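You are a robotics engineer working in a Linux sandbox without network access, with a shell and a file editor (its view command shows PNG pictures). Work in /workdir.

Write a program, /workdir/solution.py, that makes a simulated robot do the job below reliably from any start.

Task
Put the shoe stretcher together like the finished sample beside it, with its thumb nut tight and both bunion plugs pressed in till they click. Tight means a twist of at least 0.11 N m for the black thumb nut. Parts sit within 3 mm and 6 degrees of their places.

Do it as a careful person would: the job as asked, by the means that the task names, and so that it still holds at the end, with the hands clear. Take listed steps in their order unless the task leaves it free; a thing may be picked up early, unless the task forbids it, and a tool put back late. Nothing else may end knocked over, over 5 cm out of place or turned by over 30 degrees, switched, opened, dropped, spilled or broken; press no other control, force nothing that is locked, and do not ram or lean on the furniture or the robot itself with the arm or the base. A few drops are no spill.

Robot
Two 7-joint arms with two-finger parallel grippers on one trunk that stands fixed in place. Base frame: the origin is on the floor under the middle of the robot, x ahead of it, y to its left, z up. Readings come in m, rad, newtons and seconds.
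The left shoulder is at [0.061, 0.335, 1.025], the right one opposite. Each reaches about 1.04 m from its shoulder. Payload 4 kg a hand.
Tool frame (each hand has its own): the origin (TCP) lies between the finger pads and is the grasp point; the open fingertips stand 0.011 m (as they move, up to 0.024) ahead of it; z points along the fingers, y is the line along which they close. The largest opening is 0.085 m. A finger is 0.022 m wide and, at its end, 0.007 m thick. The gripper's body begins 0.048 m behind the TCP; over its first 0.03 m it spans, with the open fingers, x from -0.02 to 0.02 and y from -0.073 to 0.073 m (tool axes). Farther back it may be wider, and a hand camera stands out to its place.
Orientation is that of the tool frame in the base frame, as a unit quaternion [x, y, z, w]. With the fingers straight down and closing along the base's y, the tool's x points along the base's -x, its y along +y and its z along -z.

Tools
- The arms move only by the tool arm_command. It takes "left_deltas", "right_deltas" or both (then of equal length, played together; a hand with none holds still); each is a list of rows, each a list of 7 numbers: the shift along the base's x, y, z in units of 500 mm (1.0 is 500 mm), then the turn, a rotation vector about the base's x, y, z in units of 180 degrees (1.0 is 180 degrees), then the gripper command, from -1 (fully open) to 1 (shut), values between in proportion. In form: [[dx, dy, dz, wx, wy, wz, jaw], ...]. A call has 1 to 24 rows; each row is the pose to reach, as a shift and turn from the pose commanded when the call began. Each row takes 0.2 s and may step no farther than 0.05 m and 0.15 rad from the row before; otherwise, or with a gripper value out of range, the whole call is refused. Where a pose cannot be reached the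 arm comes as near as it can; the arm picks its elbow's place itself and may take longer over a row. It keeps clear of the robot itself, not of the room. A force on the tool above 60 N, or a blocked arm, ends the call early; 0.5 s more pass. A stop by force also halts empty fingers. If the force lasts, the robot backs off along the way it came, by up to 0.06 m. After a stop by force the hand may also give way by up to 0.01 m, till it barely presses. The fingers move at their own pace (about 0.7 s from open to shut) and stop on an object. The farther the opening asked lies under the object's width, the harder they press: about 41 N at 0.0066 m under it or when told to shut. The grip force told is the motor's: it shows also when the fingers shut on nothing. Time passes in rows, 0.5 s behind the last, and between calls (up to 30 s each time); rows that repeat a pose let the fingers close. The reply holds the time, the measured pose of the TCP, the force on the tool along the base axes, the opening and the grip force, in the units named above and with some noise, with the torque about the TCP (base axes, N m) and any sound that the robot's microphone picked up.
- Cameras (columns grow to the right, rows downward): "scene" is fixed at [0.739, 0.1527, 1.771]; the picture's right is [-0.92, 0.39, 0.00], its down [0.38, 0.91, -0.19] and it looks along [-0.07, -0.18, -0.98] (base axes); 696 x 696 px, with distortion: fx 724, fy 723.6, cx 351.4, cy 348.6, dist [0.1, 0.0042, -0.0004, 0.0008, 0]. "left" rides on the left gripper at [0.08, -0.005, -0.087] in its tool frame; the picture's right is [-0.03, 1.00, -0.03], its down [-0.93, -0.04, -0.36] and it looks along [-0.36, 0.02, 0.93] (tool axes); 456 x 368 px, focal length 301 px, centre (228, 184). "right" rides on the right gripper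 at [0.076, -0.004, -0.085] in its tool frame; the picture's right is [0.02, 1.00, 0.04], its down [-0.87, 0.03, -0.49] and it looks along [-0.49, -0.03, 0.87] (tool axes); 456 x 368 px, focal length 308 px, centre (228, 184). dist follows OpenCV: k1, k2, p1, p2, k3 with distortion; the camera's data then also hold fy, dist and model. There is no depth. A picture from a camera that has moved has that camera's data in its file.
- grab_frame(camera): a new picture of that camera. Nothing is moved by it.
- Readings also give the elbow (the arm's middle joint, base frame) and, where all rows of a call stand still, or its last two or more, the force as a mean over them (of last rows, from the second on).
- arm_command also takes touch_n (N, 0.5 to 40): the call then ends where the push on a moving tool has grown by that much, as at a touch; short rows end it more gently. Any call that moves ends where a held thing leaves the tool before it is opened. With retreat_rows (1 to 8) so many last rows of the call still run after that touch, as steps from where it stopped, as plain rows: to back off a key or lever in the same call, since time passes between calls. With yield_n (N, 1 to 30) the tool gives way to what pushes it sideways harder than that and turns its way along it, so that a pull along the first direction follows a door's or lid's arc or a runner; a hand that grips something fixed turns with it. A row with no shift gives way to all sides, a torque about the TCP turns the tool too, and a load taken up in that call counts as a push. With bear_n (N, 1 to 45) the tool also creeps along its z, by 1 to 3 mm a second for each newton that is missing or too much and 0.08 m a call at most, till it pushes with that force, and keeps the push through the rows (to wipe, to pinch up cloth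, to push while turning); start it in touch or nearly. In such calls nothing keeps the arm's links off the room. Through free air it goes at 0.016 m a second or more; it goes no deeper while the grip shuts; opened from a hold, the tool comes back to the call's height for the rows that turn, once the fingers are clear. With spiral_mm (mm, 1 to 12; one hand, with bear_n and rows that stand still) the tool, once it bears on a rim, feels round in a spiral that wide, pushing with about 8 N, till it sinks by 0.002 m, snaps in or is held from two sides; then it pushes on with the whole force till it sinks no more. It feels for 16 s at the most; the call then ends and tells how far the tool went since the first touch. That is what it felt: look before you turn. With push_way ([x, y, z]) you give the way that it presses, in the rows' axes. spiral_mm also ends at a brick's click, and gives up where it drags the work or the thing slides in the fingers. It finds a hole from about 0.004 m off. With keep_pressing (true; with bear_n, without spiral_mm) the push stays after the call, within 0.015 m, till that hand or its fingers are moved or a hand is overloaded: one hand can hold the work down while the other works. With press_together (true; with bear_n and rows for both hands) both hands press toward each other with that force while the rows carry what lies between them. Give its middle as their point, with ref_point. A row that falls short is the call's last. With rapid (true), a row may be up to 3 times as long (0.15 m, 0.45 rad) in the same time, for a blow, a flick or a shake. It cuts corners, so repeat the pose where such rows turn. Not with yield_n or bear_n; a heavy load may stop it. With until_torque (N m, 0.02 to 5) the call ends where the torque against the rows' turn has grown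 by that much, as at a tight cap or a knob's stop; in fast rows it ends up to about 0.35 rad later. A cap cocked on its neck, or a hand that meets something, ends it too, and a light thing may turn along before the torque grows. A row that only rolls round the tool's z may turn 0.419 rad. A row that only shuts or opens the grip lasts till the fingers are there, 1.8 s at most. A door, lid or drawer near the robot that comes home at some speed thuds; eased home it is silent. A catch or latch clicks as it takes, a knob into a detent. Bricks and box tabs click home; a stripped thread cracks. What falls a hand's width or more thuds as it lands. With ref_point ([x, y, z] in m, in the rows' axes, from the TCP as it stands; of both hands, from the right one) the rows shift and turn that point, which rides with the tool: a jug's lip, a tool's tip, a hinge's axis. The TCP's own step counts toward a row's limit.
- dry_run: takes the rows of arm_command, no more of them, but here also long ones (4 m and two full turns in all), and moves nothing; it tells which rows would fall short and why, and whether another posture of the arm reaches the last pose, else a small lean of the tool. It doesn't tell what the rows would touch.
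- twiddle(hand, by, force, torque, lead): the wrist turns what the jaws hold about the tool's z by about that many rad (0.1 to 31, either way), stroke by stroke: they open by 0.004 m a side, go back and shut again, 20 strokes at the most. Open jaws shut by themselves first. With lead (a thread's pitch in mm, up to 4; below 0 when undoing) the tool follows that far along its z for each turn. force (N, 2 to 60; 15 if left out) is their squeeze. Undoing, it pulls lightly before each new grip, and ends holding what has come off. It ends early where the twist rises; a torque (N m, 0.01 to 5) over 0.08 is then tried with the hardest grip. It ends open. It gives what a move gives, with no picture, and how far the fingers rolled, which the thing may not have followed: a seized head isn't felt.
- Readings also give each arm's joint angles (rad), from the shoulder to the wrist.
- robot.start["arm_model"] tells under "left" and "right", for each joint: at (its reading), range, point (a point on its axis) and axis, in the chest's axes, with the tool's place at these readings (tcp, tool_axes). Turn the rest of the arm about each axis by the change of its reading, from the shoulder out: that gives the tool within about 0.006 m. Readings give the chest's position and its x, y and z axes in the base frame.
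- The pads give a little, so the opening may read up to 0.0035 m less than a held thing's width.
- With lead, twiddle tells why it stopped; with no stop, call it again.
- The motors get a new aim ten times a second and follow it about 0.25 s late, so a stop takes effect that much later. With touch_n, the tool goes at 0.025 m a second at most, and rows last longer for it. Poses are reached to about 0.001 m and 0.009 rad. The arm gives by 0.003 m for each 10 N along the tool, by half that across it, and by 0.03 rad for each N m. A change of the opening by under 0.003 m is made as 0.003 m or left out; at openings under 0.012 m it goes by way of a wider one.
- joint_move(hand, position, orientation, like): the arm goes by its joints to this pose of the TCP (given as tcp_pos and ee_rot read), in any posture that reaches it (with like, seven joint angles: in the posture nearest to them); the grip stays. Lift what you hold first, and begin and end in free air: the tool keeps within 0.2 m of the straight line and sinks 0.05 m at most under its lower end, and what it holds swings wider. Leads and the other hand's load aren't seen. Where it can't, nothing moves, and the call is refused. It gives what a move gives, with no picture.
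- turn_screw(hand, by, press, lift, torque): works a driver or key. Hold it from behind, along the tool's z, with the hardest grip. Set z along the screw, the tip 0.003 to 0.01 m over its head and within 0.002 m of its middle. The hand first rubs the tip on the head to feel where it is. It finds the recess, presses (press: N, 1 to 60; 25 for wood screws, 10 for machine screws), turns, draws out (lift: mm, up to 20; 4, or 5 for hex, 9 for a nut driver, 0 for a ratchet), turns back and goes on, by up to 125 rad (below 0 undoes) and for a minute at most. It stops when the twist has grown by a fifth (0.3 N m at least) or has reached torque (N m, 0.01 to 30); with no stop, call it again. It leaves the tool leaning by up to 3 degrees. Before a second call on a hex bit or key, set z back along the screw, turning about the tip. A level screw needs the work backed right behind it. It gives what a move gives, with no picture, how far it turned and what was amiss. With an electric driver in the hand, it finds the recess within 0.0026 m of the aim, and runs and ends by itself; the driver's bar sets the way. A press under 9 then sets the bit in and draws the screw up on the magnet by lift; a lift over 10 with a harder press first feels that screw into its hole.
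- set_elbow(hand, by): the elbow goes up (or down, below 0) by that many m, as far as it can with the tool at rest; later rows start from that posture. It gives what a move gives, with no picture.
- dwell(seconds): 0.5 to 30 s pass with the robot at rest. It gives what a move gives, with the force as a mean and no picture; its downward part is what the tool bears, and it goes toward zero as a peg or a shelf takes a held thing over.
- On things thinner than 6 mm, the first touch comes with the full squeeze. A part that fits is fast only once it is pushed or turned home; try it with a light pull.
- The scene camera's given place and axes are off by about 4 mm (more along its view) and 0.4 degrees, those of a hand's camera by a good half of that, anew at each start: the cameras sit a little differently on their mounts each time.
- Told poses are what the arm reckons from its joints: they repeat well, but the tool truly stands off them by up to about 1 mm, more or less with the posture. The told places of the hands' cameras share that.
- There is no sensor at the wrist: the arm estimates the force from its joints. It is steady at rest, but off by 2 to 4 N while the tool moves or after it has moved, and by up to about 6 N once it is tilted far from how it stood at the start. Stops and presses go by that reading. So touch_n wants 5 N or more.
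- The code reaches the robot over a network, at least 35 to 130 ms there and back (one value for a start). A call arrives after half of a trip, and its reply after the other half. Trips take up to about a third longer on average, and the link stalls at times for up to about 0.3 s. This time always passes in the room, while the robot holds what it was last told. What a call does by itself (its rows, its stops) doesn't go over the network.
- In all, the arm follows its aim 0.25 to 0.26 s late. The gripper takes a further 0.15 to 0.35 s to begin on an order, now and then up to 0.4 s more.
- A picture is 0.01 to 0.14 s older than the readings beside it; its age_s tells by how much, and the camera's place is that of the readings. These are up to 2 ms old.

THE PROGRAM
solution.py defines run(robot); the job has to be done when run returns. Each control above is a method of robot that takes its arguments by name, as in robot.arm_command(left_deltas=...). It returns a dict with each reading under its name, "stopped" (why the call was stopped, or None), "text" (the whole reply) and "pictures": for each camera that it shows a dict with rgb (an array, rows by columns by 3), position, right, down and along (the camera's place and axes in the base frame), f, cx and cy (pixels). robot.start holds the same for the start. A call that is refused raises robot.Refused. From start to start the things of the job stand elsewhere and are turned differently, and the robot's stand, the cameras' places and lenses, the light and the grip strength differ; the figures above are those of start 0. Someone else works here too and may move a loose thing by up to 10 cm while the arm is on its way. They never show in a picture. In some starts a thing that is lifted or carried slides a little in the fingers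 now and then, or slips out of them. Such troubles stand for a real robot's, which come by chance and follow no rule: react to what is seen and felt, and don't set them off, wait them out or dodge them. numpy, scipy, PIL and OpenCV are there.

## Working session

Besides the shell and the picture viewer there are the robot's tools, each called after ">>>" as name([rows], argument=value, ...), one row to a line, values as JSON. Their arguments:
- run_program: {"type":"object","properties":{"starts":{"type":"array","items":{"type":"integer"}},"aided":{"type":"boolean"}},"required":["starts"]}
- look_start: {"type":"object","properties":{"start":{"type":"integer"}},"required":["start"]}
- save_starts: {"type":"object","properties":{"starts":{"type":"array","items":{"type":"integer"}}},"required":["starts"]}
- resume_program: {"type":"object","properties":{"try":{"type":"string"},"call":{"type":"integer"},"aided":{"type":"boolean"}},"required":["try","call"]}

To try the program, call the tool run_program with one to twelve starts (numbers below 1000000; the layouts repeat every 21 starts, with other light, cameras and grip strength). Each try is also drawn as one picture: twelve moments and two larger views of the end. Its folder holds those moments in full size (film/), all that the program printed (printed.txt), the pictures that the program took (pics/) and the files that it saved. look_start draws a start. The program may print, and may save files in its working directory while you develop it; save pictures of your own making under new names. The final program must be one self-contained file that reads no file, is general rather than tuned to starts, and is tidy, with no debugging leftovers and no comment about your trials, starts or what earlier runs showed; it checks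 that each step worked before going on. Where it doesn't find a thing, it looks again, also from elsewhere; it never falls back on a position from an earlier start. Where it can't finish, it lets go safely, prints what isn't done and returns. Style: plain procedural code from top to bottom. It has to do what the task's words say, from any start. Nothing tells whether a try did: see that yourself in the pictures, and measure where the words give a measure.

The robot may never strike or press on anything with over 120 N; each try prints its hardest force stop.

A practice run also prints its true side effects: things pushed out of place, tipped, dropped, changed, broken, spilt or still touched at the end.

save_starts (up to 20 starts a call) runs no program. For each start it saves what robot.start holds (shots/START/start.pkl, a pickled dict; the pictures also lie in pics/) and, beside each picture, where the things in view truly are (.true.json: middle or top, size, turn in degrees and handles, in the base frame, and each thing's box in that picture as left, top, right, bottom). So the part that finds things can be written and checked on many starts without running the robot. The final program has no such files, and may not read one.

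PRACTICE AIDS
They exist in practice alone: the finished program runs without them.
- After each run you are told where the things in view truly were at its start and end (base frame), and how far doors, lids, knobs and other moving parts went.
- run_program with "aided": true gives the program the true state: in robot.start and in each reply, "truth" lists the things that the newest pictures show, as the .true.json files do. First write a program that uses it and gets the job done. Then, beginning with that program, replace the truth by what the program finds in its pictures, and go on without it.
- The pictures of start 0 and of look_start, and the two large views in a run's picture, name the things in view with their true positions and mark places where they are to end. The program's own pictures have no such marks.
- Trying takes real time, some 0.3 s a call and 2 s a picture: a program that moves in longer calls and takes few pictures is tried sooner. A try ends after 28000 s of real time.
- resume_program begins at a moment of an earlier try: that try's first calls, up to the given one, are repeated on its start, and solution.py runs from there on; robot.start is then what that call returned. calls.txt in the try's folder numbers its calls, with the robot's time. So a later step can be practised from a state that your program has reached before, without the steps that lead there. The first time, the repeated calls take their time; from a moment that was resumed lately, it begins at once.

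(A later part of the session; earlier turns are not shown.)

```bash
cd /workdir && cat src/40_arm.py; cat src/60_look.py
```

```text
# ---------------------------------------------------------------- the arms

def call(control, **arguments):
    """Runs one of the robot's controls and keeps its readings."""
    robot = STATE['robot']
    try:
        reply = getattr(robot, control)(**arguments)
    except robot.Refused as refusal:
        raise Trouble(f'the robot refused {control}: {refusal}')
    STATE['readings'].update(reply)
    STATE['clicked'] |= 'heard: snap' in reply['text'] or 'heard: click' in reply['text']
    for hand in list(HELD):
        if 'left the tool' in str(reply.get('stopped')) or reading(hand, 'gripper_width') < STATE['opening'][hand] + 2 * MM:
            name, hold = HELD.pop(hand)
            STATE['last seen'][name] = tool(hand) @ hold
            PLACE[name] = STATE['last seen'][name]
            if not over_seat(name):
                del PLACE[name]
            STATE['tumbled'].add(name)
            raise Trouble(f'the {name} has slipped out of the {hand} hand')
    return reply


def reading(hand, what):
    return np.array(STATE['readings'][f'{hand}_{what}'])


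def tool(hand):
    T = shift(*reading(hand, 'tcp_pos'))
    T[:3, :3] = Rotation.from_quat(reading(hand, 'ee_rot')).as_matrix()
    return T


def shoulder(hand):
    return np.array([0.06, 0.33 * SIDE[hand], 1.025])


def posture(hand, T):
    """The arm's stretch and its wrist's bend and roll at tool poses, with the elbow up and outward."""
    x, y, z, tcp = (T[..., :3, k] for k in range(4))
    wrist = tcp - WRIST_TO_TCP * z - shoulder(hand)
    stretch, way = norm(wrist, axis=-1, keepdims=True), unit(wrist)
    along = np.minimum((UPPER_ARM ** 2 - FOREARM ** 2 + stretch ** 2) / (2 * stretch), UPPER_ARM)
    outward = 0.825 * unit(UP - way * way[..., 2:]) + 0.565 * SIDE[hand] * unit(np.cross(UP, way))
    forearm = unit(wrist - along * way - np.sqrt(UPPER_ARM ** 2 - along ** 2) * outward)
    hinge = np.cross(z, forearm)
    return (stretch[..., 0], np.arctan2(norm(hinge, axis=-1), np.sum(forearm * z, -1)),
            SIDE[hand] * np.arctan2(np.sum(hinge * x, -1), np.sum(hinge * y, -1)))


def strain(hand, T, limit=1.0):
    """How near the arm is to its limits at tool poses; endless where it cannot reach them."""
    stretch, bend, roll = posture(hand, T)
    use = np.abs([(stretch - 0.53) / 0.184, (bend - 1.18) / 0.75, roll / 2.65])
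    return np.where(use.max(0) < limit, np.sum(use ** 6, 0), np.inf)


def lean_and_yaw(T):
    lean = between(-UP, T[:3, 2])
    return lean, heading(turn(*-lean) @ T @ DOWN)


def play(hand, poses, **options):
    """One call of arm_command through these poses."""
    now = tool(hand)
    jaw = float(np.clip(1 - 2 * STATE['opening'][hand] / FULL_OPENING, -1, 1))
    rows = [np.r_[(T[:3, 3] - now[:3, 3]) / 0.5, rotvec(T @ inv(now)) / PI, jaw].tolist() for T in poses]
    return call('arm_command', **{hand + '_deltas': rows}, **options)


def line_to(hand, goal, step, split=1):
    """Poses on the straight line to the goal, turning the way round that the wrist allows."""
    now = tool(hand)
    (lean, yaw), (end_lean, end_yaw) = lean_and_yaw(now), lean_and_yaw(goal)
    spin = wrap(end_yaw - yaw)
    if abs(spin) > 0.5:
        wanted = -SIDE[hand] * (posture(hand, goal)[2] - reading(hand, 'joint angles')[6])
        spin = wanted + wrap(spin - wanted)
    count = split * (int(max(apart(goal, now) / step, (abs(spin) + norm(end_lean - lean)) / 0.13)) + 1)
    return [shift(*(now[:3, 3] + t * (goal - now)[:3, 3])) @ turn(*(lean + t * (end_lean - lean)))
            @ turn(z=yaw + t * spin) @ DOWN for t in np.arange(1, count + 1) / count]


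def follow(hand, poses):
    """Moves through free air; raises Trouble where the tool does not get there."""
    for first in range(0, len(poses), 23):
        rows = poses[first:first + 23]
        reply = play(hand, rows + rows[-1:])
        if reply['stopped']:
            raise Trouble(f'the {hand} arm was stopped: {reply["stopped"]}')
        if apart(tool(hand), rows[-1]) > 0.012 or norm(rotvec(rows[-1] @ inv(tool(hand)))) > 0.06:
            raise Trouble(f'the {hand} arm fell short')


def move(hand, goal, step=0.03):
    follow(hand, line_to(hand, goal, step))


def lower(hand, goal, force):
    """Moves slowly to the goal or to a touch; tells whether it touched."""
    rest = reading(hand, 'ft_force')[2]
    while True:
        poses = line_to(hand, goal, 4 * MM if apart(tool(hand), goal) > 0.04 else 2 * MM)
        stopped = play(hand, poses[:24], touch_n=force)['stopped']
        if stopped or len(poses) <= 24:
            return bool(stopped) or reading(hand, 'ft_force')[2] - rest > force


def settle(hand, goal):
    """Moves to a nearby pose and takes up what is left of the error."""
    for _ in range(4):
        move(hand, goal, 0.01)
        if apart(tool(hand), goal) < 0.3 * MM and norm(rotvec(goal @ inv(tool(hand)))) < 0.005:
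            break


def grip(hand, opening):
    """Drives the fingers to that opening and gives the opening at which they came to rest."""
    STATE['opening'][hand] = opening
    for _ in range(4):
        before = reading(hand, 'gripper_width')
        play(hand, [tool(hand)] * 3)
        width = float(reading(hand, 'gripper_width'))
        if abs(width - opening) < 3.5 * MM or abs(width - before) < MM:
            break
    return width


def calibrate(hand):
    """Finds where the hand's camera really sits, by the open fingers that it sees."""
    pictures = STATE['robot'].start['pictures'][hand], call('grab_frame', camera=hand)['pictures'][hand]
    told = inv(tool(hand)) @ told_camera(pictures[1])
    views, fingers = [make_view(picture, told) for picture in pictures], finger_shape(reading(hand, 'gripper_width'))
    starts = [shift(*point) for point in itertools.product(np.arange(-6, 7, 3) * MM, repeat=3)]
    error, share, _ = best_fit(views, fingers, starts, [3 * MM] * 3 + [0.003] * 3, (6, 4, 2, 1, 1), told)
    STATE['mount'][hand] = inv(error) @ told if share > 0.5 else told
    STATE['told mount'][hand] = told


def look(hand):
    """A new view from a hand's camera."""
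    picture = call('grab_frame', camera=hand)['pictures'][hand]
    T = told_camera(picture) @ inv(STATE['told mount'][hand])
    width = reading(hand, 'gripper_width')
    fingers = moved(finger_shape(width) + knuckle_shape(width), T)
    load = moved(SHAPE[HELD[hand][0]], T @ HELD[hand][1]) if hand in HELD else []
    return dict(make_view(picture, T @ STATE['mount'][hand]), tool=T, fingers=fingers, cover=fingers + load)


# ---------------------------------------------------------------- looking at things

ROUGH_HEIGHT = 0.73     # a table's height, as a first guess for the board's
PARKED_JOINTS = [-1.1, 0.8, -1.6, 1.9, 0.7, 1.5, 2.4]
# How well a thing has to show from afar and from close by. Bright steel and the black nut show few of their edges.
LEAST_MERIT = {SAMPLE: 0.38, SPINDLE: 0.35, NUT: 0.45, **dict.fromkeys(TOES, 0.62), **dict.fromkeys(PLUGS, 0.33)}
LEAST_SHARE = {SPINDLE: 0.42, NUT: 0.44, HEEL: 0.56, BRIDGE: 0.56, **dict.fromkeys(TOES, 0.68), **dict.fromkeys(PLUGS, 0.62)}


def park(hand):
    """Takes the hand out of the work and out of the scene camera's way."""
    goal = shift(0.38, 0.45 * SIDE[hand], 0.98) @ DOWN
    if apart(tool(hand), goal) > 0.02:
        try:
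            travel(hand, goal) if BOARD in PLACE else move(hand, goal)
        except Trouble:
            play(hand, line_to(hand, shift(z=np.clip(0.95 - tool(hand)[2, 3], 0, 0.2)) @ tool(hand), 0.02))
    if apart(tool(hand), goal) > 0.02 or np.abs(reading(hand, 'joint angles') - PARKED_JOINTS).max() > 1.2:
        call('joint_move', hand=hand, position=goal[:3, 3].tolist(), orientation=[0, 1, 0, 0], like=PARKED_JOINTS)


def free_way_for(hand):
    park('left' if hand == 'right' else 'right')


def nearer_hand(point):
    """Gives the hand that is nearer to the point, open and with the other one out of its way."""
    hand = min(SIDE, key=lambda hand: norm(point - shoulder(hand)) + 0.15 * norm(point - tool(hand)[:3, 3]))
    free_way_for(hand)
    open_wide(hand)
    return hand


def open_wide(hand):
    if STATE['opening'][hand] < FULL_OPENING:
        now = tool(hand)
        rise = safe_levels(hand, [now], make_relief(), FULL_OPENING)[0] - now[2, 3]
        if rise > 0:
            move(hand, shift(z=rise) @ now, 0.015)
        grip(hand, FULL_OPENING)


def vantage(hand, point, distance, views=()):
    """A pose in which the hand's camera faces the point, from another side than in the views so far."""
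    mount = STATE['mount'][hand]
    aim = put(mount, unit([0, -0.15, 1]) * distance)
    poses = np.array([shift(*point) @ turn(z=yaw) @ DOWN @ turn(y=pitch) @ shift(*-aim)
                      for yaw in np.arange(18) * PI / 9 for pitch in (-0.45, -0.1, 0.3, 0.6, 0.9)])
    eyes = (poses @ mount)[:, :3, 3]
    costs = strain(hand, poses) + [0.2 * norm(rotvec(T @ inv(tool(hand)))) for T in poses]
    costs += 40 * np.maximum(safe_levels(hand, poses, make_relief()) - poses[:, 2, 3], 0)
    for view in views:
        costs += 2 * np.exp(-2 * np.sum((unit(eyes - point) - unit(view['T'][:3, 3] - point)) ** 2, 1))
    if not np.isfinite(costs.min()):
        raise Trouble('the place is out of sight')
    return poses[costs.argmin()]


def views_round(hand, pose, spread):
    """Views from both sides of a pose and, last, from the pose itself or from as near over it as is safe."""
    views = []
    nearer = np.sign(pose[:3, 1] @ (tool(hand) - pose)[:3, 3] + 1e-9)
    for side in (nearer, -nearer, 0):
        if side == 0 or np.isfinite(strain(hand, shift(z=0.02) @ pose @ shift(y=side * spread), 1.04)):
            travel(hand, pose @ shift(y=side * spread))
            views.append(look(hand))
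    return views


def scene_view():
    picture = call('grab_frame', camera='scene')['pictures']['scene']
    return make_view(picture, STATE['scene error'] @ told_camera(picture))


def besides(*names):
    """The shapes of what else stands on the board."""
    return shapes_of(set(PLACE) - {BOARD, *names})


def lookalikes(name):
    """The shapes in whose place that thing is not sought. A plug may stand on the holder, a fallen part lie on the spindle."""
    spared = [name] + [HOLDER] * (name in PLUGS)
    if name not in STATE['tumbled'] or SPINDLE not in PLACE:
        return besides(*spared)
    return besides(SPINDLE, *spared) + [piece for part in STATE['built'] if MATERIALS[part] == MATERIALS[name]
                                        for piece in moved(SHAPE[part], PLACE[SPINDLE] @ seat(part))]


def covered(views, shape):
    return [dict(view, cover=view['cover'] + shape) for view in views]


def in_sight(view, name, T):
    return in_picture(view, project(view, put(T, corners(name)))).mean()


def forget_moved(view):
    """Drops the places at which the view no longer shows the thing."""
    for name in set(PLACE) - {BOARD, *PLUGS}:
        T, share, *_ = fit(covered([view], besides(name)), SHAPE[name], PLACE[name], [3 * MM, 3 * MM, 0, 0, 0, 0.03], (3, 2, 1, 1))
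        if in_sight(view, name, T) > 0.6 and (share < 0.45 or apart(T, PLACE[name]) > 8 * MM):
            STATE['last seen'][name] = PLACE.pop(name)


def note_bare_ends(view):
    """Notes each end of the table that shows in one plain colour, and so has nothing on it."""
    for end in (1, -1):
        points = put(PLACE[BOARD], grid(0.05, 0.1, 0.01).reshape(-1, 3) + [0.51 * end, 0.11, -0.012])
        seen = in_picture(view, project(view, points)) & ~hidden(points, view['T'][:3, 3], view['cover'], MM)
        tint = read_pixels(view['tint'], project(view, points[None]))[0, seen]
        if seen.mean() > 0.75 and np.mean(norm((tint - np.median(tint, 0)) * [1, 1, 0.2], axis=1) < 0.1) > 0.93:
            STATE['bare ends'].add(end)


def note_missing(view):
    """Looks in the view for every thing whose place is not known; first for the sample, whose parts look like the loose ones.

    Gives the doubtful sightings of fallen parts: (merit, name, pose).
    """
    doubtful = []
    for name in MATERIALS:
        if name in PLACE or name in STATE['built'] or name not in (SAMPLE, SPINDLE) and SAMPLE not in PLACE:
            continue
        for merit, T in search(view, name, lookalikes(name)):
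            if name in PLACE or any(norm(middle(name, T)[:2] - point[:2]) < 0.015 for point in STATE['not at'].get(name, [])):
                continue
            fallen, near = name in STATE['tumbled'], on_board(middle(name, T)[None], -0.03)
            if merit > (0.5 if may_have_rolled(name) else 0.25 if fallen and near else LEAST_MERIT.get(name, 0.5)):
                PLACE[name] = T
                STATE['measured'].discard(name)
            elif fallen and name in SEAT and merit > (0.22 if may_have_rolled(name) or not near else 0.1):
                doubtful.append((merit + 0.08 * near, name, T))
    return doubtful


def find(*wanted):
    """Brings the things' places up to date, and searches the table with the hands' cameras for wanted ones."""
    for hand in SIDE:
        park(hand)
    view = scene_view()
    forget_moved(view)
    note_bare_ends(view)
    doubtful = note_missing(view)
    spots = list(put(PLACE[BOARD], [(x, y, 0) for y in (0.07, -0.12) for x in (-0.2, -0.33, 0, 0.17, 0.33)]))
    spots.sort(key=lambda spot: bool(in_picture(view, project(view, spot), 90)))
    spots[:0] = [middle(name, STATE['last seen'][name]) for name in wanted if name not in PLACE and name in STATE['last seen']]
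    if any(may_have_rolled(name) for name in wanted):
        spots += list(put(PLACE[BOARD], [(0.47, 0.1, 0), (0.47, -0.1, 0), (-0.47, -0.1, 0), (0.25, 0.19, 0), (0, 0.19, 0)]))
    for spot in spots:
        missing = [name for name in wanted if name not in PLACE]
        if not missing:
            return
        hand = nearer_hand(spot)
        travel(hand, vantage(hand, spot, 0.26 if set(missing) <= set(PLUGS) else 0.36))
        doubtful += note_missing(look(hand))
    for _, name, T in sorted(doubtful, key=lambda sighting: -sighting[0]):
        if name in wanted:
            PLACE.setdefault(name, T)
    if not set(wanted) <= set(PLACE):
        STATE['not at'].clear()


def measure(views, name, starts):
    """The pose of a thing by close views, the share of its edges that they bear out, and the factor on its size."""
    views, lean = covered(views, besides(name)), 0 if name == SPINDLE else 0.15
    T, share, growth = best_fit(views, SHAPE[name], starts, [5 * MM] * 3 + [lean, lean, 0.15], (8, 5, 3, 2, 1.5, 1, 1),
                                growth=STATE['size doubt'])
    if lean and tilt(T) < 0.05:
        level = pose_change(shift(*middle(name, T)), np.r_[0, 0, 0, between(T[:3, 2], UP), 0]) @ T
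        T, share, *_ = fit(views, SHAPE[name], level, [3 * MM] * 3 + [0, 0, 0.05], (1.5, 1, 1))
    return T, share, growth


def turned_in_place(name, T, ways):
    return [shift(*(middle(name, T) - middle(name, way))) @ way for way in turn(z=heading(T)) @ np.array(ways)]


def other_ways(name, T):
    """Poses in which a small thing would take up the same room."""
    return [T] if name in TOES or name == SPINDLE else [T] + turned_in_place(name, T, ways_to_lie(name))


def nudged(name, T):
    """Poses a little off T, from which a fit may find a better match. A block that has tumbled is also rolled."""
    step = np.r_[[2.5 * MM] * 3, 0, 0, 5 * MM / np.ptp(corners(name), axis=0).max(), 0]
    poses = [pose_change(shift(*middle(name, T)), sign * step * np.eye(7)[axis]) @ T for axis in (0, 1, 2, 5) for sign in (1, -1)]
    return poses + [T @ turn(x=roll) for roll in (0.25, -0.25, 0.5, -0.5, 0.75, -0.75) if name in BLOCKS and tilt(T) > 0.3]


def tumbled_ways(view, name, T):
    """The likeliest poses of a fallen thing that shows in the view about where it would at T."""
    point = on_level(view['T'][:3, 3], middle(name, T), PLACE[BOARD][2, 3] + (0.025 if name in BLOCKS else 0.016))
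    starts = turned_in_place(name, shift(*(point - middle(name, T))) @ T, ways_to_tumble(name))
    found = [fit([view], SHAPE[name], start, [0.012] * 3 + [0.3] * 3, (10, 7, 5, 3, 2, 1.5), shift(*point)) for start in starts]
    return [result[0] for result in sorted(found, key=lambda result: -result[3])[:12]]


def inspect(name):
    """Measures a thing, and what lies round it, from close by. Gives the views."""
    point = middle(name, PLACE[name])
    hand, along = nearer_hand(point), put(inv(PLACE[BOARD]), point)[0]
    if abs(along) > 0.38 and np.sign(along) not in STATE['bare ends']:
        travel(hand, vantage(hand, put(PLACE[BOARD], [0.5 * np.sign(along), 0.1, 0]), 0.42))
        note_bare_ends(look(hand))
    views = views_round(hand, vantage(hand, point, 0.15 + 0.3 * np.ptp(corners(name), axis=0).max()), 0.045)
    T, share, _ = measure(views, name, other_ways(name, PLACE[name]))
    if share < 0.8:
        rough = [pose for _, pose in search(views[-1], name, lookalikes(name)) if norm(middle(name, pose) - point) < 0.13][:2]
        T, share, _ = measure(views, name, [T] + [way for pose in rough for way in other_ways(name, pose)])
        if share < min(LEAST_SHARE[name] + 0.15, 0.75) and name in SEAT:
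            rough.append(PLACE[name])
            T, share, _ = measure(views, name, [T] + [way for pose in rough for way in tumbled_ways(views[-1], name, pose)])
    for _ in range(4):
        before = share
        T, share, _ = measure(views, name, other_ways(name, T) + nudged(name, T))
        if share < before + 0.03:
            break
    points = put(T, bulk(name))
    afloat = np.min(points[:, 2] - heights_under(make_relief([name]), 0, points)) > 0.014
    if share < LEAST_SHARE[name] or afloat and share < 0.75:
        STATE['last seen'][name] = PLACE.pop(name)
        STATE['not at'].setdefault(name, []).append(point)
        raise Trouble(f'the {name} is not where it seemed to be')
    if name in PLUGS or name == NUT:
        T = shift(*T[:3, 3]) @ turn(z=np.arctan2(T[1, 2], T[0, 2])) @ turn(y=tilt(T))
    PLACE[name] = T
    STATE['measured'].add(name)
    for other in set(PLACE) - {name, SPINDLE, *PLUGS}:
        if other == BOARD or in_sight(views[-1], other, PLACE[other]) > 0.4:
            leeway = [3 * MM, 3 * MM, 0, 0, 0, 0.003] if other == BOARD else [3 * MM, 3 * MM, MM, 0, 0, 0.05]
            T, share, *_ = fit(covered(views, besides(other)), SHAPE[other], PLACE[other], leeway)
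            if share > 0.6:
                PLACE[other] = shift(z=(PLACE[other] - T)[2, 3]) @ T
    return views


def size_up():
    """Finds the board and all on it, the cameras' true places, the board's height and the parts' size."""
    STATE.update({'size doubt': 0.025, 'scene error': np.eye(4)})
    PLACE.clear()
    make_shapes(1.0)
    for hand in SIDE:
        park(hand)
        calibrate(hand)
    PLACE[BOARD] = find_board(scene_view(), ROUGH_HEIGHT)
    find(SPINDLE)
    need(SPINDLE)
    views = inspect(SPINDLE)
    for _ in range(3):
        PLACE[SPINDLE], _, growth = measure(views, SPINDLE, [PLACE[SPINDLE]])
        make_shapes(STATE['size'] * growth)
    STATE['size doubt'] = 0.0
    spindle = PLACE[SPINDLE]
    for hand in SIDE:
        park(hand)
    view = scene_view()
    PLACE.clear()
    PLACE[BOARD] = find_board(view, spindle[2, 3])
    starts = [shift(x, y) @ spindle for x, y in itertools.product((-0.01, 0, 0.01), repeat=2)]
    seen, share, _ = best_fit([view], SHAPE[SPINDLE], starts, [0.01, 0.01, 0, 0, 0, 0.004])
    if share < LEAST_SHARE[SPINDLE]:
        raise Trouble('the spindle has been moved')
    STATE['scene error'] = spindle @ inv(seen)
    PLACE.update({BOARD: STATE['scene error'] @ PLACE[BOARD], SPINDLE: spindle})
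    find(SAMPLE)
    need(SAMPLE)
    find(*MATERIALS)


def need(*names):
    for name in names:
        if name not in PLACE:
            STATE['tumbled'].add(name)
            raise Trouble(f'the {name} is nowhere to be seen')


def fit_spindle(views, part, start, leeway):
    """The spindle's pose as it counts for that part. The toe blocks have play on their pins, so a plug goes by its own one."""
    if part not in PLUGS:
        return fit(views, SHAPE[SPINDLE], start, leeway, (8, 5, 3, 2, 1.5, 1, 1))[:2]
    own, other = list(TOES)[::1 if part == PLUGS[0] else -1]
    T, share, *_ = fit(covered(views, moved(SHAPE[other], start @ seat(other))), SHAPE[own], start @ seat(own),
                       np.maximum(leeway, [0, 0, 0, 0, 0, 0.02]), (5, 3, 2, 1.5, 1, 1))
    return T @ inv(seat(own)), share


def sight_spindle(views, part):
    """Brings the spindle's place up to date from close views; a single view does not tell its height."""
    views, starts = covered(views, besides(SPINDLE)), [PLACE[SPINDLE]]
    leeway = [3 * MM, 3 * MM, 1.5 * MM, 0, 0, 0.03] if views[1:] else [2 * MM, 2 * MM, 0, 0, 0, 0.005]
    if views[1:]:
        starts += [PLACE[SPINDLE] @ shift(x, y) for x, y in itertools.product((-2.5 * MM, 2.5 * MM), repeat=2)]
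    T, share = max((fit_spindle(views, part, start, leeway) for start in starts), key=lambda found: found[1])
    if share < LEAST_SHARE[SPINDLE] - 0.05:
        STATE['last seen'][SPINDLE] = PLACE.pop(SPINDLE)
        raise Trouble('the spindle has been moved')
    PLACE[SPINDLE] = T


def views_of_seat(name):
    """Views from three sides of a part that was put on the spindle, each lined up with the rest of the work."""
    set_built([part for part in STATE['built'] if part != name])
    PLACE.setdefault(name, PLACE[SPINDLE] @ seat(name))
    point, views = middle(name, PLACE[name]), []
    hand = nearer_hand(point)
    for _ in range(3):
        travel(hand, vantage(hand, point, 0.135 + 0.4 * np.ptp(corners(name), axis=0).max(), views))
        views.append(look(hand))
    sight_spindle(views, name)
    for view in views:
        seen = fit_spindle(covered([view], besides(SPINDLE)), name, PLACE[SPINDLE], [0.5 * MM] * 3 + [0] * 3)[0]
        view['T'] = PLACE[SPINDLE] @ inv(seen) @ view['T']
    return views


def off_seat(name):
    """Looks at a part that was put on the spindle, and gives its pose as seen from its seat."""
    views = views_of_seat(name)
    home = PLACE[SPINDLE] @ seat(name)
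    shape = SHAPE[name][:1] if name in PLUGS else SHAPE[name]
    yaws = (0, 0.3, -0.3) if name == BRIDGE else (0,)
    starts = [shift(z=z * MM) @ home @ turn(z=yaw) for z in np.linspace(0, MEETS[name], 4) for yaw in yaws]
    PLACE[name], share, _ = best_fit(covered(views, besides(name)), shape, starts, [3 * MM] * 3 + [0.1] * 3)
    if share < LEAST_SHARE[name]:
        askew = turned_in_place(name, shift(z=MEETS[name] * MM) @ home, [T for T in ways_to_tumble(name) if tilt(T) < 1.1])
        PLACE[name], share, _ = measure(views, name, [PLACE[name]] + askew)
    if share < LEAST_SHARE[name] - 0.04:
        STATE['last seen'][name] = PLACE.pop(name)
        STATE['tumbled'].add(name)
        raise Trouble(f'the {name} is not on the spindle')
    return inv(home) @ PLACE[name]


def nut_off_seat():
    error = off_seat(NUT)
    set_built(STATE['built'] + [NUT])
    return error


def bridge_angle():
    """Looks how far the bridge plate stands turned under the nut."""
    views = views_of_seat(BRIDGE)
    starts = [PLACE[SPINDLE] @ seat(BRIDGE) @ turn(z=yaw) for yaw in np.arange(-8, 8) * PI / 16]
    T = best_fit(covered(views, besides(BRIDGE)), SHAPE[BRIDGE], starts, [MM] * 3 + [0.02, 0.02, 0.1])[0]
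    set_built(STATE['built'] + [BRIDGE])
    return heading(inv(PLACE[SPINDLE]) @ T)
```

```bash
cd /workdir && cat src/50_plan.py
```

```text
# ---------------------------------------------------------------- keeping clear of things

RELIEF_CORNER, RELIEF_CELLS = np.array([0.3, -0.75]), (1500, 800)     # a cell is a millimetre wide
BERTH = 8 * MM


def make_relief(without=()):
    """Two maps of the heights on the table: a close one for the fingers, one with a berth for all else."""
    unknown = 0 if SAMPLE in PLACE else 0.08
    heights = np.full(RELIEF_CELLS, ground(np.zeros(3)) + unknown, np.float32)
    # Other things may stand behind the board, and at those ends of the table that have not been seen bare.
    beyond = [solid(prism(np.add(rounded(700, 100, 1), (0, 360)), 0, 100), 1)]
    beyond += [solid(prism(np.add(rounded(100, 150, 1), (560 * end, 150)), 0, 200), 1) for end in {1, -1} - STATE['bare ends']]
    for piece in shapes_of(set(PLACE) - set(without)) + moved(beyond, PLACE[BOARD]):
        if 'planes' in piece:
            cells = (piece['v'][:, :2] - RELIEF_CORNER) / MM
            low, high = np.maximum(cells.min(0).astype(int), 0), np.maximum(cells.max(0).astype(int) + 2, 0)
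            window = heights[low[1]:high[1], low[0]:high[0]]
            if window.size:
                under = np.zeros(window.shape, np.float32)
                paint(under, cells - low)
                rows, columns = np.nonzero(under)
                roof = piece['planes'][piece['planes'][:, 2] > 0.3]
                tops = -(((np.c_[columns, rows] + low) * MM + RELIEF_CORNER) @ roof[:, :2].T + roof[:, 3]) / roof[:, 2]
                window[rows, columns] = np.maximum(window[rows, columns], tops.min(1))
    return np.array([cv2.dilate(heights, np.ones((3, 3))), cv2.dilate(heights, np.ones((15, 15))) + BERTH])


def heights_under(relief, layer, points):
    cells = np.clip((points[..., 1::-1] - RELIEF_CORNER[::-1]) / MM + 0.5, 0, np.subtract(RELIEF_CELLS, 1)).astype(int)
    return relief[layer, cells[..., 0], cells[..., 1]]


def fill(boxes, gap):
    """Points that fill boxes, which are given in mm by their ranges in x, y and z."""
    return MM * np.array([point for box in boxes for point in itertools.product(
        *(np.linspace(low, high, int(abs(high - low) / gap) + 2) for low, high in box))])


@functools.lru_cache(None)
def hand_points(width, opening):
    """Points of a hand that shuts from an opening onto a width (mm), and the map that each one goes by."""
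    tip, half = tip_lead(width * MM) / MM, opening / 2
    pad = [((-x, x), (width / 2, half + 6.6), (tip - back, tip - front))
           for x, back, front in ((11, 37, 4.5), (9.5, 2, 1.4), (6.3, 1, 0))]
    finger = fill(pad + [((-7.5, 7.5), (half + 10, half + 13.5), (tip - 44, tip - 6))], 4)
    wide = half / 4 + 65
    body = fill([((-14, 14), (-half - 30, half + 30), (tip - 60, tip - 48)), ((-20, 20), (-wide, wide), (-85, -60)),
                 ((-38, 38), (-38, 38), (-340, -90)), ((-57, 100), (-28, 28), (-120, -83)),
                 ((-40, 75), (-55, 55), (-160, -138))], 15)
    return np.vstack([finger, finger * [1, -1, 1], body]), np.repeat([0, 1], [2 * len(finger), len(body)])


def bulk(name):
    """Points all over a thing."""
    v = corners(name)
    points, hull = fill([zip(v.min(0) / MM, v.max(0) / MM)], 10), ConvexHull(v).equations
    return np.vstack([v, points[np.max(points @ hull[:, :3].T + hull[:, 3], 1) < MM]])


def safe_levels(hand, poses, relief, opening=0.0):
    """For each pose, the height from which the hand, also opened that far, and its load are well clear of everything."""
    width = float(reading(hand, 'gripper_width'))
    points = hand_points(round(width / MM), round(max(width, opening) / MM))[0]
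    if hand in HELD:
        points = np.vstack([points, put(HELD[hand][1], bulk(HELD[hand][0]))])
    return np.array([T[2, 3] + 6 * MM + np.max(heights_under(relief, 1, put(T, points)) - put(T, points)[:, 2]) for T in poses])


def travel(hand, goal):
    """Goes to the goal, or as near over it as is safe. A load is carried low; an empty hand passes over everything."""
    now, relief = tool(hand), make_relief()
    goal = shift(z=max(safe_levels(hand, [goal], relief)[0] - goal[2, 3], 0)) @ goal
    path = [now] + line_to(hand, goal, 0.02 if hand in HELD else 0.035, 4)
    levels = maximum_filter1d(safe_levels(hand, path, relief), 13)[::4]
    if (hand not in HELD or SPINDLE not in PLACE) and norm((goal - now)[:2, 3]) > 0.1:
        levels = np.maximum(levels, PLACE[BOARD][2, 3] + 0.11)
    rows = np.arange(len(levels))
    levels = np.max(levels - 0.012 * np.abs(rows - rows[:, None]), 1)
    path = [shift(z=max(level - T[2, 3], 0)) @ T for T, level in zip(path[::4], levels)]
    if apart(path[0], now) > 2 * MM:
        move(hand, path[0], 0.02)
    follow(hand, path[1:])
    if apart(path[-1], goal) > 2 * MM:
        move(hand, goal, 0.012)


# ---------------------------------------------------------------- choosing grasps

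def pinch(point, yaw, pitch, width, cost, roll=0.0):
    """A grasp from above whose pads reach down to that point (mm)."""
    T = shift(*np.multiply(point, STATE['size'] * MM)) @ shift(z=(4.9 + width / 2 * abs(roll)) * MM) @ turn(z=yaw) @ DOWN
    width *= STATE['size'] * MM
    T = T @ turn(y=pitch) @ turn(x=roll) @ shift(6 * MM * np.sign(pitch), 0, 4.9 * MM - tip_lead(width))
    return dict(T=T, width=width + abs(roll) * 0.012, cost=cost + abs(pitch) + 8 * abs(roll), square=roll == 0)


def plug_grasps():
    """Grasps of a plug's head from all round."""
    size = STATE['size'] * MM
    # The tool's pitch from the dome, and how far the head's middle is from the pad's middle line and from its tip (mm).
    holds = [(0, 0, 3.5), (0.4, 3, 3), (2.35, 0, 3.5), (-2.35, 0, 3.5), (2.35, -4, 6), (2.35, 4, 6), (-2.35, -4, 6), (-2.35, 4, 6)]
    for lean, offset, side in itertools.product((0.42, 0.34, 0.26, 0, -0.35), (6, 4, 2, 0, -6), (1, -1)):
        depth = 4.87 + (7.75 * size / MM - 5.8 - 6.1 * abs(np.sin(lean)) - offset * np.sin(lean)) / np.cos(lean)
        holds += [(side * (PI / 2 - lean), side * offset, depth)] * int(depth > 2.9)
    grasps = []
    for pitch, offset, depth in holds:
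        T = shift(z=4.5 * size) @ DOWN @ turn(y=pitch) @ shift(offset * MM, 0, depth * MM - tip_lead(15 * size))
        grasps.append(dict(T=T, width=15.5 * size, cost=1 - 0.15 * depth, square=True))
    return grasps


def turning_grasps(centre, widths, yaws):
    """Slanting grasps from four sides, with which a block can be turned from one face onto another."""
    grasps = [(k, pinch((0, 0, -7), yaw, 0.8, widths[k % 2], 1)) for k, yaw in itertools.product(range(4), yaws)]
    return [dict(grasp, T=shift(*np.multiply(centre, STATE['size'] * MM)) @ turn(x=k * PI / 2) @ grasp['T']) for k, grasp in grasps]


def rough_grasps(name):
    """Grasps from above that take a thing just as it lies."""
    grasps, T = [], PLACE[name]
    for yaw, (offset, pitch) in itertools.product(np.arange(24) * PI / 12, ((0, 0), (6, 0), (-6, 0), (0, 0.6), (0, -0.6), (0, -1))):
        frame = inv(T) @ shift(*middle(name, T)) @ turn(z=yaw) @ DOWN @ turn(y=pitch)
        across = put(inv(frame), corners(name))[:, 1]
        width = np.ptp(across)
        if width < 0.066:
            grasps.append(dict(T=frame @ shift(offset * MM, across.min() + width / 2, (6 - 3 * abs(pitch)) * MM - tip_lead(width)),
                               width=width, cost=abs(offset) / 6 + 3 * abs(pitch) + 100 * width, square=False))
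    return grasps


def grasps_of(name):
    """Ways to take a thing: the tool's pose in its frame, its width there, a cost, and whether the hold is square."""
    halves, pitches, each = (0, PI), (0, 0.3, -0.3, 0.55, -0.55), itertools.product
    if name in TOES:
        return [pinch((x, 10 * TOES[name][0], z), yaw, pitch, 37, abs(x + 8) / 25 + z / 40, roll)
                for (x, z), yaw, pitch, roll in each(((-8, 6), (-8, 15), (-28, 8), (10, 5), (6, 11)), halves, pitches,
                                                     (0, 0.25, -0.25, 0.45, -0.45))
                ] + turning_grasps((-46, 6 * TOES[name][0], 18), (34.5, 40), (0,))
    if name == HEEL:
        return [pinch(point, yaw + across, pitch, width, cost) for (point, across, width, cost), yaw, pitch in
                each((((8, 0, 25), 0, 51.5, 0), ((0, 0, 33), PI / 2, 47.6, 0.6)), halves, pitches)
                ] + turning_grasps((4, 0, 28), (51.5, 49.6), halves)
    if name == BRIDGE:
        return [pinch((0, 0, 1.5), yaw + across, pitch, width, cost) for (across, width, cost), yaw, pitch in
                each(((PI / 2, 24.4, 0), (0, 44, 0.3)), halves, pitches + (0.8, -0.8))]
    if name == NUT:
        return [pinch((0, 0, z), 0, pitch, 24.7, z / 5) for z, pitch in each((2, 5), pitches + (0.8, -0.8))]
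    if name == SPINDLE:
        return [pinch((x, 0, 10), yaw, pitch, 7, 0) for x, yaw, pitch in each((-48, -70), halves, pitches)]
    return plug_grasps()


def grasp_costs(hand, poses, grasps, relief=None, spare=4 * MM):
    """What each grasp (columns) costs with the thing at each pose (rows); endless where the hand cannot go.

    With a relief, the hand must be clear of it with that much opening to spare.
    """
    tools = np.reshape(poses, (-1, 1, 4, 4)) @ np.reshape([grasp['T'] for grasp in grasps], (-1, 4, 4))
    costs = strain(hand, tools) + [grasp['cost'] for grasp in grasps] + np.where(tools[..., 2, 2] > -0.2, np.inf, 0)
    if relief is not None:
        for row, column in np.argwhere(np.isfinite(costs)):
            width = grasps[column]['width']
            points, layers = hand_points(round(width / MM), round((width + spare) / MM))
            points = put(tools[row, column], points)
            if np.any(points[:, 2] < heights_under(relief, layers, points) + 0.3 * MM):
                costs[row, column] = np.inf
    return costs


def symmetries(name):
    count = 24 if name in PLUGS + (NUT,) else 2 if name == BRIDGE else 1
    return np.array([turn(z=a) for a in np.arange(count) * 2 * PI / count])


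def upside_down(name):
    """The turn that puts a flat part's other face on top."""
    return shift(z=corners(name)[:, 2].max()) @ turn(x=PI)


def setbacks(poses, grasps):
    """How often the fingers have come down in vain about where they would for each grasp (columns) and pose (rows)."""
    tools = poses[:, None] @ np.reshape([grasp['T'] for grasp in grasps], (-1, 4, 4))
    return sum((norm((tools - T) @ [0, 0, 0.02, 1], axis=-1) < 5 * MM) & (np.abs(tools[..., 1] @ T[:, 1]) > 0.95)
               for T in STATE['failed grasps'])


def ways_to_take(hand, name, grasps):
    """Those of the grasps that are open to the hand where the thing lies, each with its pose and the opening to come with."""
    T, relief = PLACE[name], make_relief([name])
    hover = put(T, SHAPE[name][0]['v'])[:, 2].min() - heights_under(relief, 0, middle(name, T))
    relief += hover if abs(hover) < 4 * MM else 0
    poses, ways = T @ symmetries(name), {}
    if name in (BRIDGE, NUT) and tilt(T) > 1:
        poses = np.vstack([poses, poses @ upside_down(name)])
    roomy, failed = np.array([cv2.dilate(relief[0], np.ones((7, 7))), relief[1]]), setbacks(poses, grasps)
    # The opening to spare, its cost, and after how many setbacks it is given up.
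    openings = (7 * MM, 1.2, 3), (12 * MM, 0.4, 2), (18 * MM, 0, 1)
    for (spare, extra, patience), (heights, risk) in itertools.product(openings, ((roomy, 0), (relief, 1))):
        costs = grasp_costs(hand, poses, grasps, heights, spare + 2 * MM) + extra + risk
        costs += np.where(failed < patience, 2 * failed, np.inf)
        for k, cost in enumerate(costs.min(0)):
            if cost < ways.get(k, {'cost': np.inf})['cost']:
                ways[k] = dict(grasps[k], pose=poses[costs[:, k].argmin()], opening=grasps[k]['width'] + spare, cost=cost)
    return list(ways.values())


def seats(name):
    """The poses on the spindle in which a part may be let go."""
    return shift(z=LET_GO[name] * MM) @ seat(name) @ symmetries(name)


def best_carry(ways, poses, relief, spare=4 * MM):
    """The cheapest (hand, grasp, pose) that brings a thing to one of the poses, or None."""
    best, least = None, np.inf
    for hand, grasps in ways.items():
        costs = grasp_costs(hand, poses, grasps, relief, spare)
        if costs.min(initial=np.inf) < least:
            row, column = np.unravel_index(costs.argmin(), costs.shape)
            best, least = (hand, grasps[column], poses[row]), costs.min()
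    return best


def least_costs(ways, poses):
    """For each pose of a thing, the cost of the cheapest of these grasps, by the arms' reach alone."""
    return np.min([grasp_costs(hand, poses, grasps).min(1, initial=np.inf) for hand, grasps in ways.items()], 0)


def square(grasps):
    return [grasp for grasp in grasps if grasp['square']]


def ways_to_seat(hand, name):
    """The grasps with which the hand could put the part on the spindle."""
    grasps = square(grasps_of(name))
    costs = grasp_costs(hand, PLACE[SPINDLE] @ seats(name), grasps, make_relief([name])).min(0)
    return [dict(grasp, cost=cost) for grasp, cost in zip(grasps, costs) if np.isfinite(cost)]


def footprint(points, margin):
    """Points that cover the ground under these, and a margin round it."""
    hull = ConvexHull(points[:, :2]).equations
    cover = grid(0.3, 0.3, 6 * MM).reshape(-1, 3)
    return cover[np.max(cover[:, :2] @ hull[:, :2].T + hull[:, 2], 1) < margin]


def on_board(points, border):
    return np.all(np.abs(put(inv(PLACE[BOARD]), points))[:, :2] < corners(BOARD).max(0)[:2] - border)


def is_free(points, relief):
    return heights_under(relief, 1, points).max() < PLACE[BOARD][2, 3] + BERTH + 2 * MM


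def usual_face(name):
    return turn(y=PI / 2 if name in PLUGS else 0)


def off_the_ground(ways, poses):
    """Those of the grasps that keep the hand above z = 0 with the thing at one of the poses."""
    def lowest(grasp):
        points = hand_points(round(grasp['width'] / MM), round(grasp['width'] / MM) + 4)[0]
        return max(put(T @ grasp['T'], points)[:, 2].min() for T in poses)
    return {hand: [grasp for grasp in grasps if lowest(grasp) > 0.3 * MM] for hand, grasps in ways.items()}


def plan_stopover(name, face, near, ways, onward=None):
    """(hand, grasp, pose) that lays a part, turned so, on a free spot of the board where an onward grasp can take it."""
    lying = resting(name, face)
    relief, under = make_relief([name]), footprint(put(lying, corners(name)), 10 * MM)
    spots = np.array([PLACE[BOARD] @ shift(*point) for point in grid(0.33, 0.13, 0.025).reshape(-1, 3)])
    spots = (spots[:, None] @ [turn(z=a) for a in np.arange(12) * PI / 6]).reshape(-1, 4, 4)
    border, rolls = 0.025 if name in PLUGS else 0, symmetries(name)[::12]
    poses = [T @ lying @ roll for T in spots if on_board(put(T, under), border) and is_free(put(T, under), relief) for roll in rolls]
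    costs = least_costs(off_the_ground(ways, shift(z=2 * MM) @ lying @ rolls), poses) + [4 * apart(T, near) for T in poses]
    if onward:
        costs += least_costs(off_the_ground(onward, lying @ rolls), poses).reshape(-1, len(rolls)).min(1).repeat(len(rolls))
    for k in np.argsort(costs)[:min(np.isfinite(costs).sum(), 600)]:
        carry = best_carry(ways, [shift(z=2 * MM) @ poses[k]], relief)
        if carry and (not onward or best_carry(onward, poses[k] @ rolls, relief, 24 * MM)):
            return carry[:2] + (poses[k],)
    return None


def plan_carry(name):
    """The next carry (hand, grasp, pose) that brings a loose part nearer to its seat, or None, and whether it ends there."""
    now, onward = PLACE[name], {hand: ways_to_seat(hand, name) for hand in SIDE}
    ways = {hand: ways_to_take(hand, name, grasps_of(name)) for hand in SIDE}
    direct = best_carry({hand: square(ways[hand]) for hand in SIDE}, PLACE[SPINDLE] @ seats(name), make_relief([name]))
    if direct:
        return direct, True
    usual, any_way = usual_face(name), dict.fromkeys(SIDE, square(grasps_of(name)))
    useful = off_the_ground(any_way, resting(name, usual) @ symmetries(name)[::12])
    carry = plan_stopover(name, usual, now, ways, onward)
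    if abs(tilt(now) - tilt(usual)) > 0.3:
        carry = carry or plan_stopover(name, usual, now, ways, useful)
        if name in BLOCKS:
            carry = carry or plan_stopover(name, turn(y=PI / 2 if name == HEEL else -PI / 2), now, ways, useful)
    if not carry:
        ways = {hand: ways_to_take(hand, name, rough_grasps(name)) for hand in SIDE}
        for further in (onward, useful, any_way):
            carry = carry or plan_stopover(name, now, now, ways, further)
    return carry, False


def upright_grasps(point, width, lean=0.0):
    """Poses of a hand that stands straight over a point of the spindle, or leans that far, with its fingertips there."""
    return [pinch(np.subtract(point, 6 * np.sign(pitch) * (turn(z=yaw) @ DOWN)[:3, 0]), yaw, pitch, width, 2 * abs(np.sign(pitch)))
            for yaw, pitch in itertools.product(np.arange(12) * PI / 6, {0, lean, -lean})]


def knob_grasps():
    """Poses of a hand that stands round the knob and leans away from the nut."""
    width = 38.2 * STATE['size'] * MM
    knob = shift(*np.multiply(KNOB, STATE['size'] * MM))
    return [dict(T=knob @ turn(x=roll) @ turn(y=-lean) @ turn(z=yaw) @ DOWN @ shift(z=8 * MM - tip_lead(width)),
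                 width=width, cost=4 * abs(roll) + 2 * abs(lean - 0.5))
            for roll, lean, yaw in itertools.product((0, 0.2, -0.2), (0.3, 0.5, 0.7), (0, PI))]


def nut_and_knob_hands():
    return ('right', 'left') if PLACE[SPINDLE][1, 0] < 0 else ('left', 'right')


def plan_cage():
    """(hand, grasp, pose) with which the knob is held while the nut is turned."""
    return best_carry({nut_and_knob_hands()[1]: knob_grasps()}, [PLACE[SPINDLE]], make_relief([SPINDLE]), 0.014)


def reach_costs(name, poses, relief):
    """For each pose of the spindle, how hard it is to reach that part's seat; endless where the seat is not over bare board."""
    level = [grasp for grasp in square(grasps_of(name)) if grasp['T'][2, 2] < -0.8]
    if name in PLUGS:
        costs = least_costs(dict.fromkeys(SIDE, upright_grasps(SEAT[name] + 30 * UP, 0)), poses)
    elif name == NUT:
        hand, helper = nut_and_knob_hands()
        costs = least_costs({hand: upright_grasps(SEAT[NUT] + 15 * UP, 25)}, poses) + least_costs({helper: knob_grasps()}, poses)
    else:
        costs = least_costs(dict.fromkeys(SIDE, level), poses @ seat(name))
    under = footprint(corners(name), 4 * MM)
    bare = [on_board(home[None, :3, 3], 6 * MM) and heights_under(relief, 0, put(home, under)).max() < home[2, 3] + 3 * MM
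            for home in poses @ seat(name)]
    return np.where(bare, costs, np.inf)


def workable(name):
    """Whether that part can be put on, pressed home or tightened with the spindle where it lies."""
    return (np.isfinite(reach_costs(name, PLACE[SPINDLE][None], make_relief([name, SPINDLE]))[0])
            and (name in STATE['built'] or any(ways_to_seat(hand, name) for hand in SIDE)) and (name != NUT or bool(plan_cage())))


def places_for_spindle(name, ways, relief):
    """Ways to shift the spindle and swing it about its knob, each as a row of poses, the most promising for that part first."""
    pivot, steps = shift(KNOB[0] * STATE['size'] * MM), np.arange(-11, 12)
    offsets = 2.2 * MM * steps * np.abs(steps)
    moves = np.array(list(itertools.product(offsets[3:-3], offsets, (0, 0.1, -0.1, 0.2, -0.2, 0.33, -0.33, 0.5, -0.5))))
    poses = np.array([shift(x, y) @ PLACE[SPINDLE] @ pivot @ turn(z=a) @ inv(pivot) for x, y, a in moves])
    costs = least_costs(ways, poses) + norm(moves * [4, 4, 1], axis=1) + reach_costs(name, poses, relief)
    costs += np.where(norm(poses[:, :3, 3] - PLACE[SPINDLE][:3, 3], axis=1) < 0.015, np.inf, 0)
    costs += sum(np.minimum(reach_costs(part, poses, relief), 3) for part in SEAT if part not in STATE['built'])
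    finished, outline = footprint(corners(SAMPLE), 7 * MM)[::3], ConvexHull(corners(SAMPLE)[:, :2]).equations
    costs += [8 * np.mean(np.abs(heights_under(relief, 1, put(T, finished)) - BERTH - PLACE[BOARD][2, 3]) > 3 * MM) for T in poses]
    for part in set(PLACE) & set(SEAT):
        points = inv(poses) @ PLACE[part] @ np.insert(corners(part)[::5], 3, 1, 1).T
        gaps = (outline @ points[:, [0, 1, 3]]).max(1).min(1)
        costs += (6 if part == name else 1.5) * np.exp(-np.maximum(gaps, 0) / 0.02)
    now = PLACE[SPINDLE] @ pivot
    for k in np.argsort(costs)[:np.isfinite(costs).sum()]:
        if on_board((poses[k] @ pivot)[None, :3, 3], 5 * MM) or not moves[k, :2].any():
            yield costs[k], [shift(x, y) @ now @ turn(z=a) @ inv(pivot) for x, y, a in np.linspace(0, 1, 21)[:, None] * moves[k]]


def plan_slide(name):
    """(hand, grasp, poses) that get the spindle to where that part, and if possible all the rest, can be worked on.

    It is slid through these poses. Only a bare spindle that is hemmed in is lifted; then there is a single pose.
    """
    now, relief = PLACE[SPINDLE], make_relief([SPINDLE])
    ways = {hand: ways_to_take(hand, SPINDLE, grasps_of(SPINDLE)) for hand in SIDE}
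    body = np.vstack([np.linspace(a, b, int(norm(b - a) / (5 * MM)) + 1, endpoint=False)
                      for piece in SHAPE[SPINDLE] for a, b in zip(piece['a'], piece['b'])])
    lift, worth_sliding = None, np.inf
    for cost, stages in places_for_spindle(name, ways, relief):
        if cost > worth_sliding:
            break
        overlap = [np.max(heights_under(relief, 0, put(T, body)) - put(T, body)[:, 2]) for T in stages]
        plan = None
        if max(overlap) < max(overlap[0], 3 * MM) + MM:
            for hand, grasps in ways.items():
                worst = grasp_costs(hand, stages[::2], grasps, relief).max(0)
                plan = (hand, grasps[worst.argmin()], stages) if np.isfinite(worst).any() else plan
        carry = not (plan or lift or STATE['built']) and overlap[-1] < 3 * MM and best_carry(ways, stages[-1:], relief)
        PLACE[SPINDLE] = stages[-1]
        works = (plan or carry) and workable(name)
        PLACE[SPINDLE] = now
        if works and plan:
            return plan
        if works:
            lift, worth_sliding = carry[:2] + (stages[-1:],), cost + 3
    return lift
```

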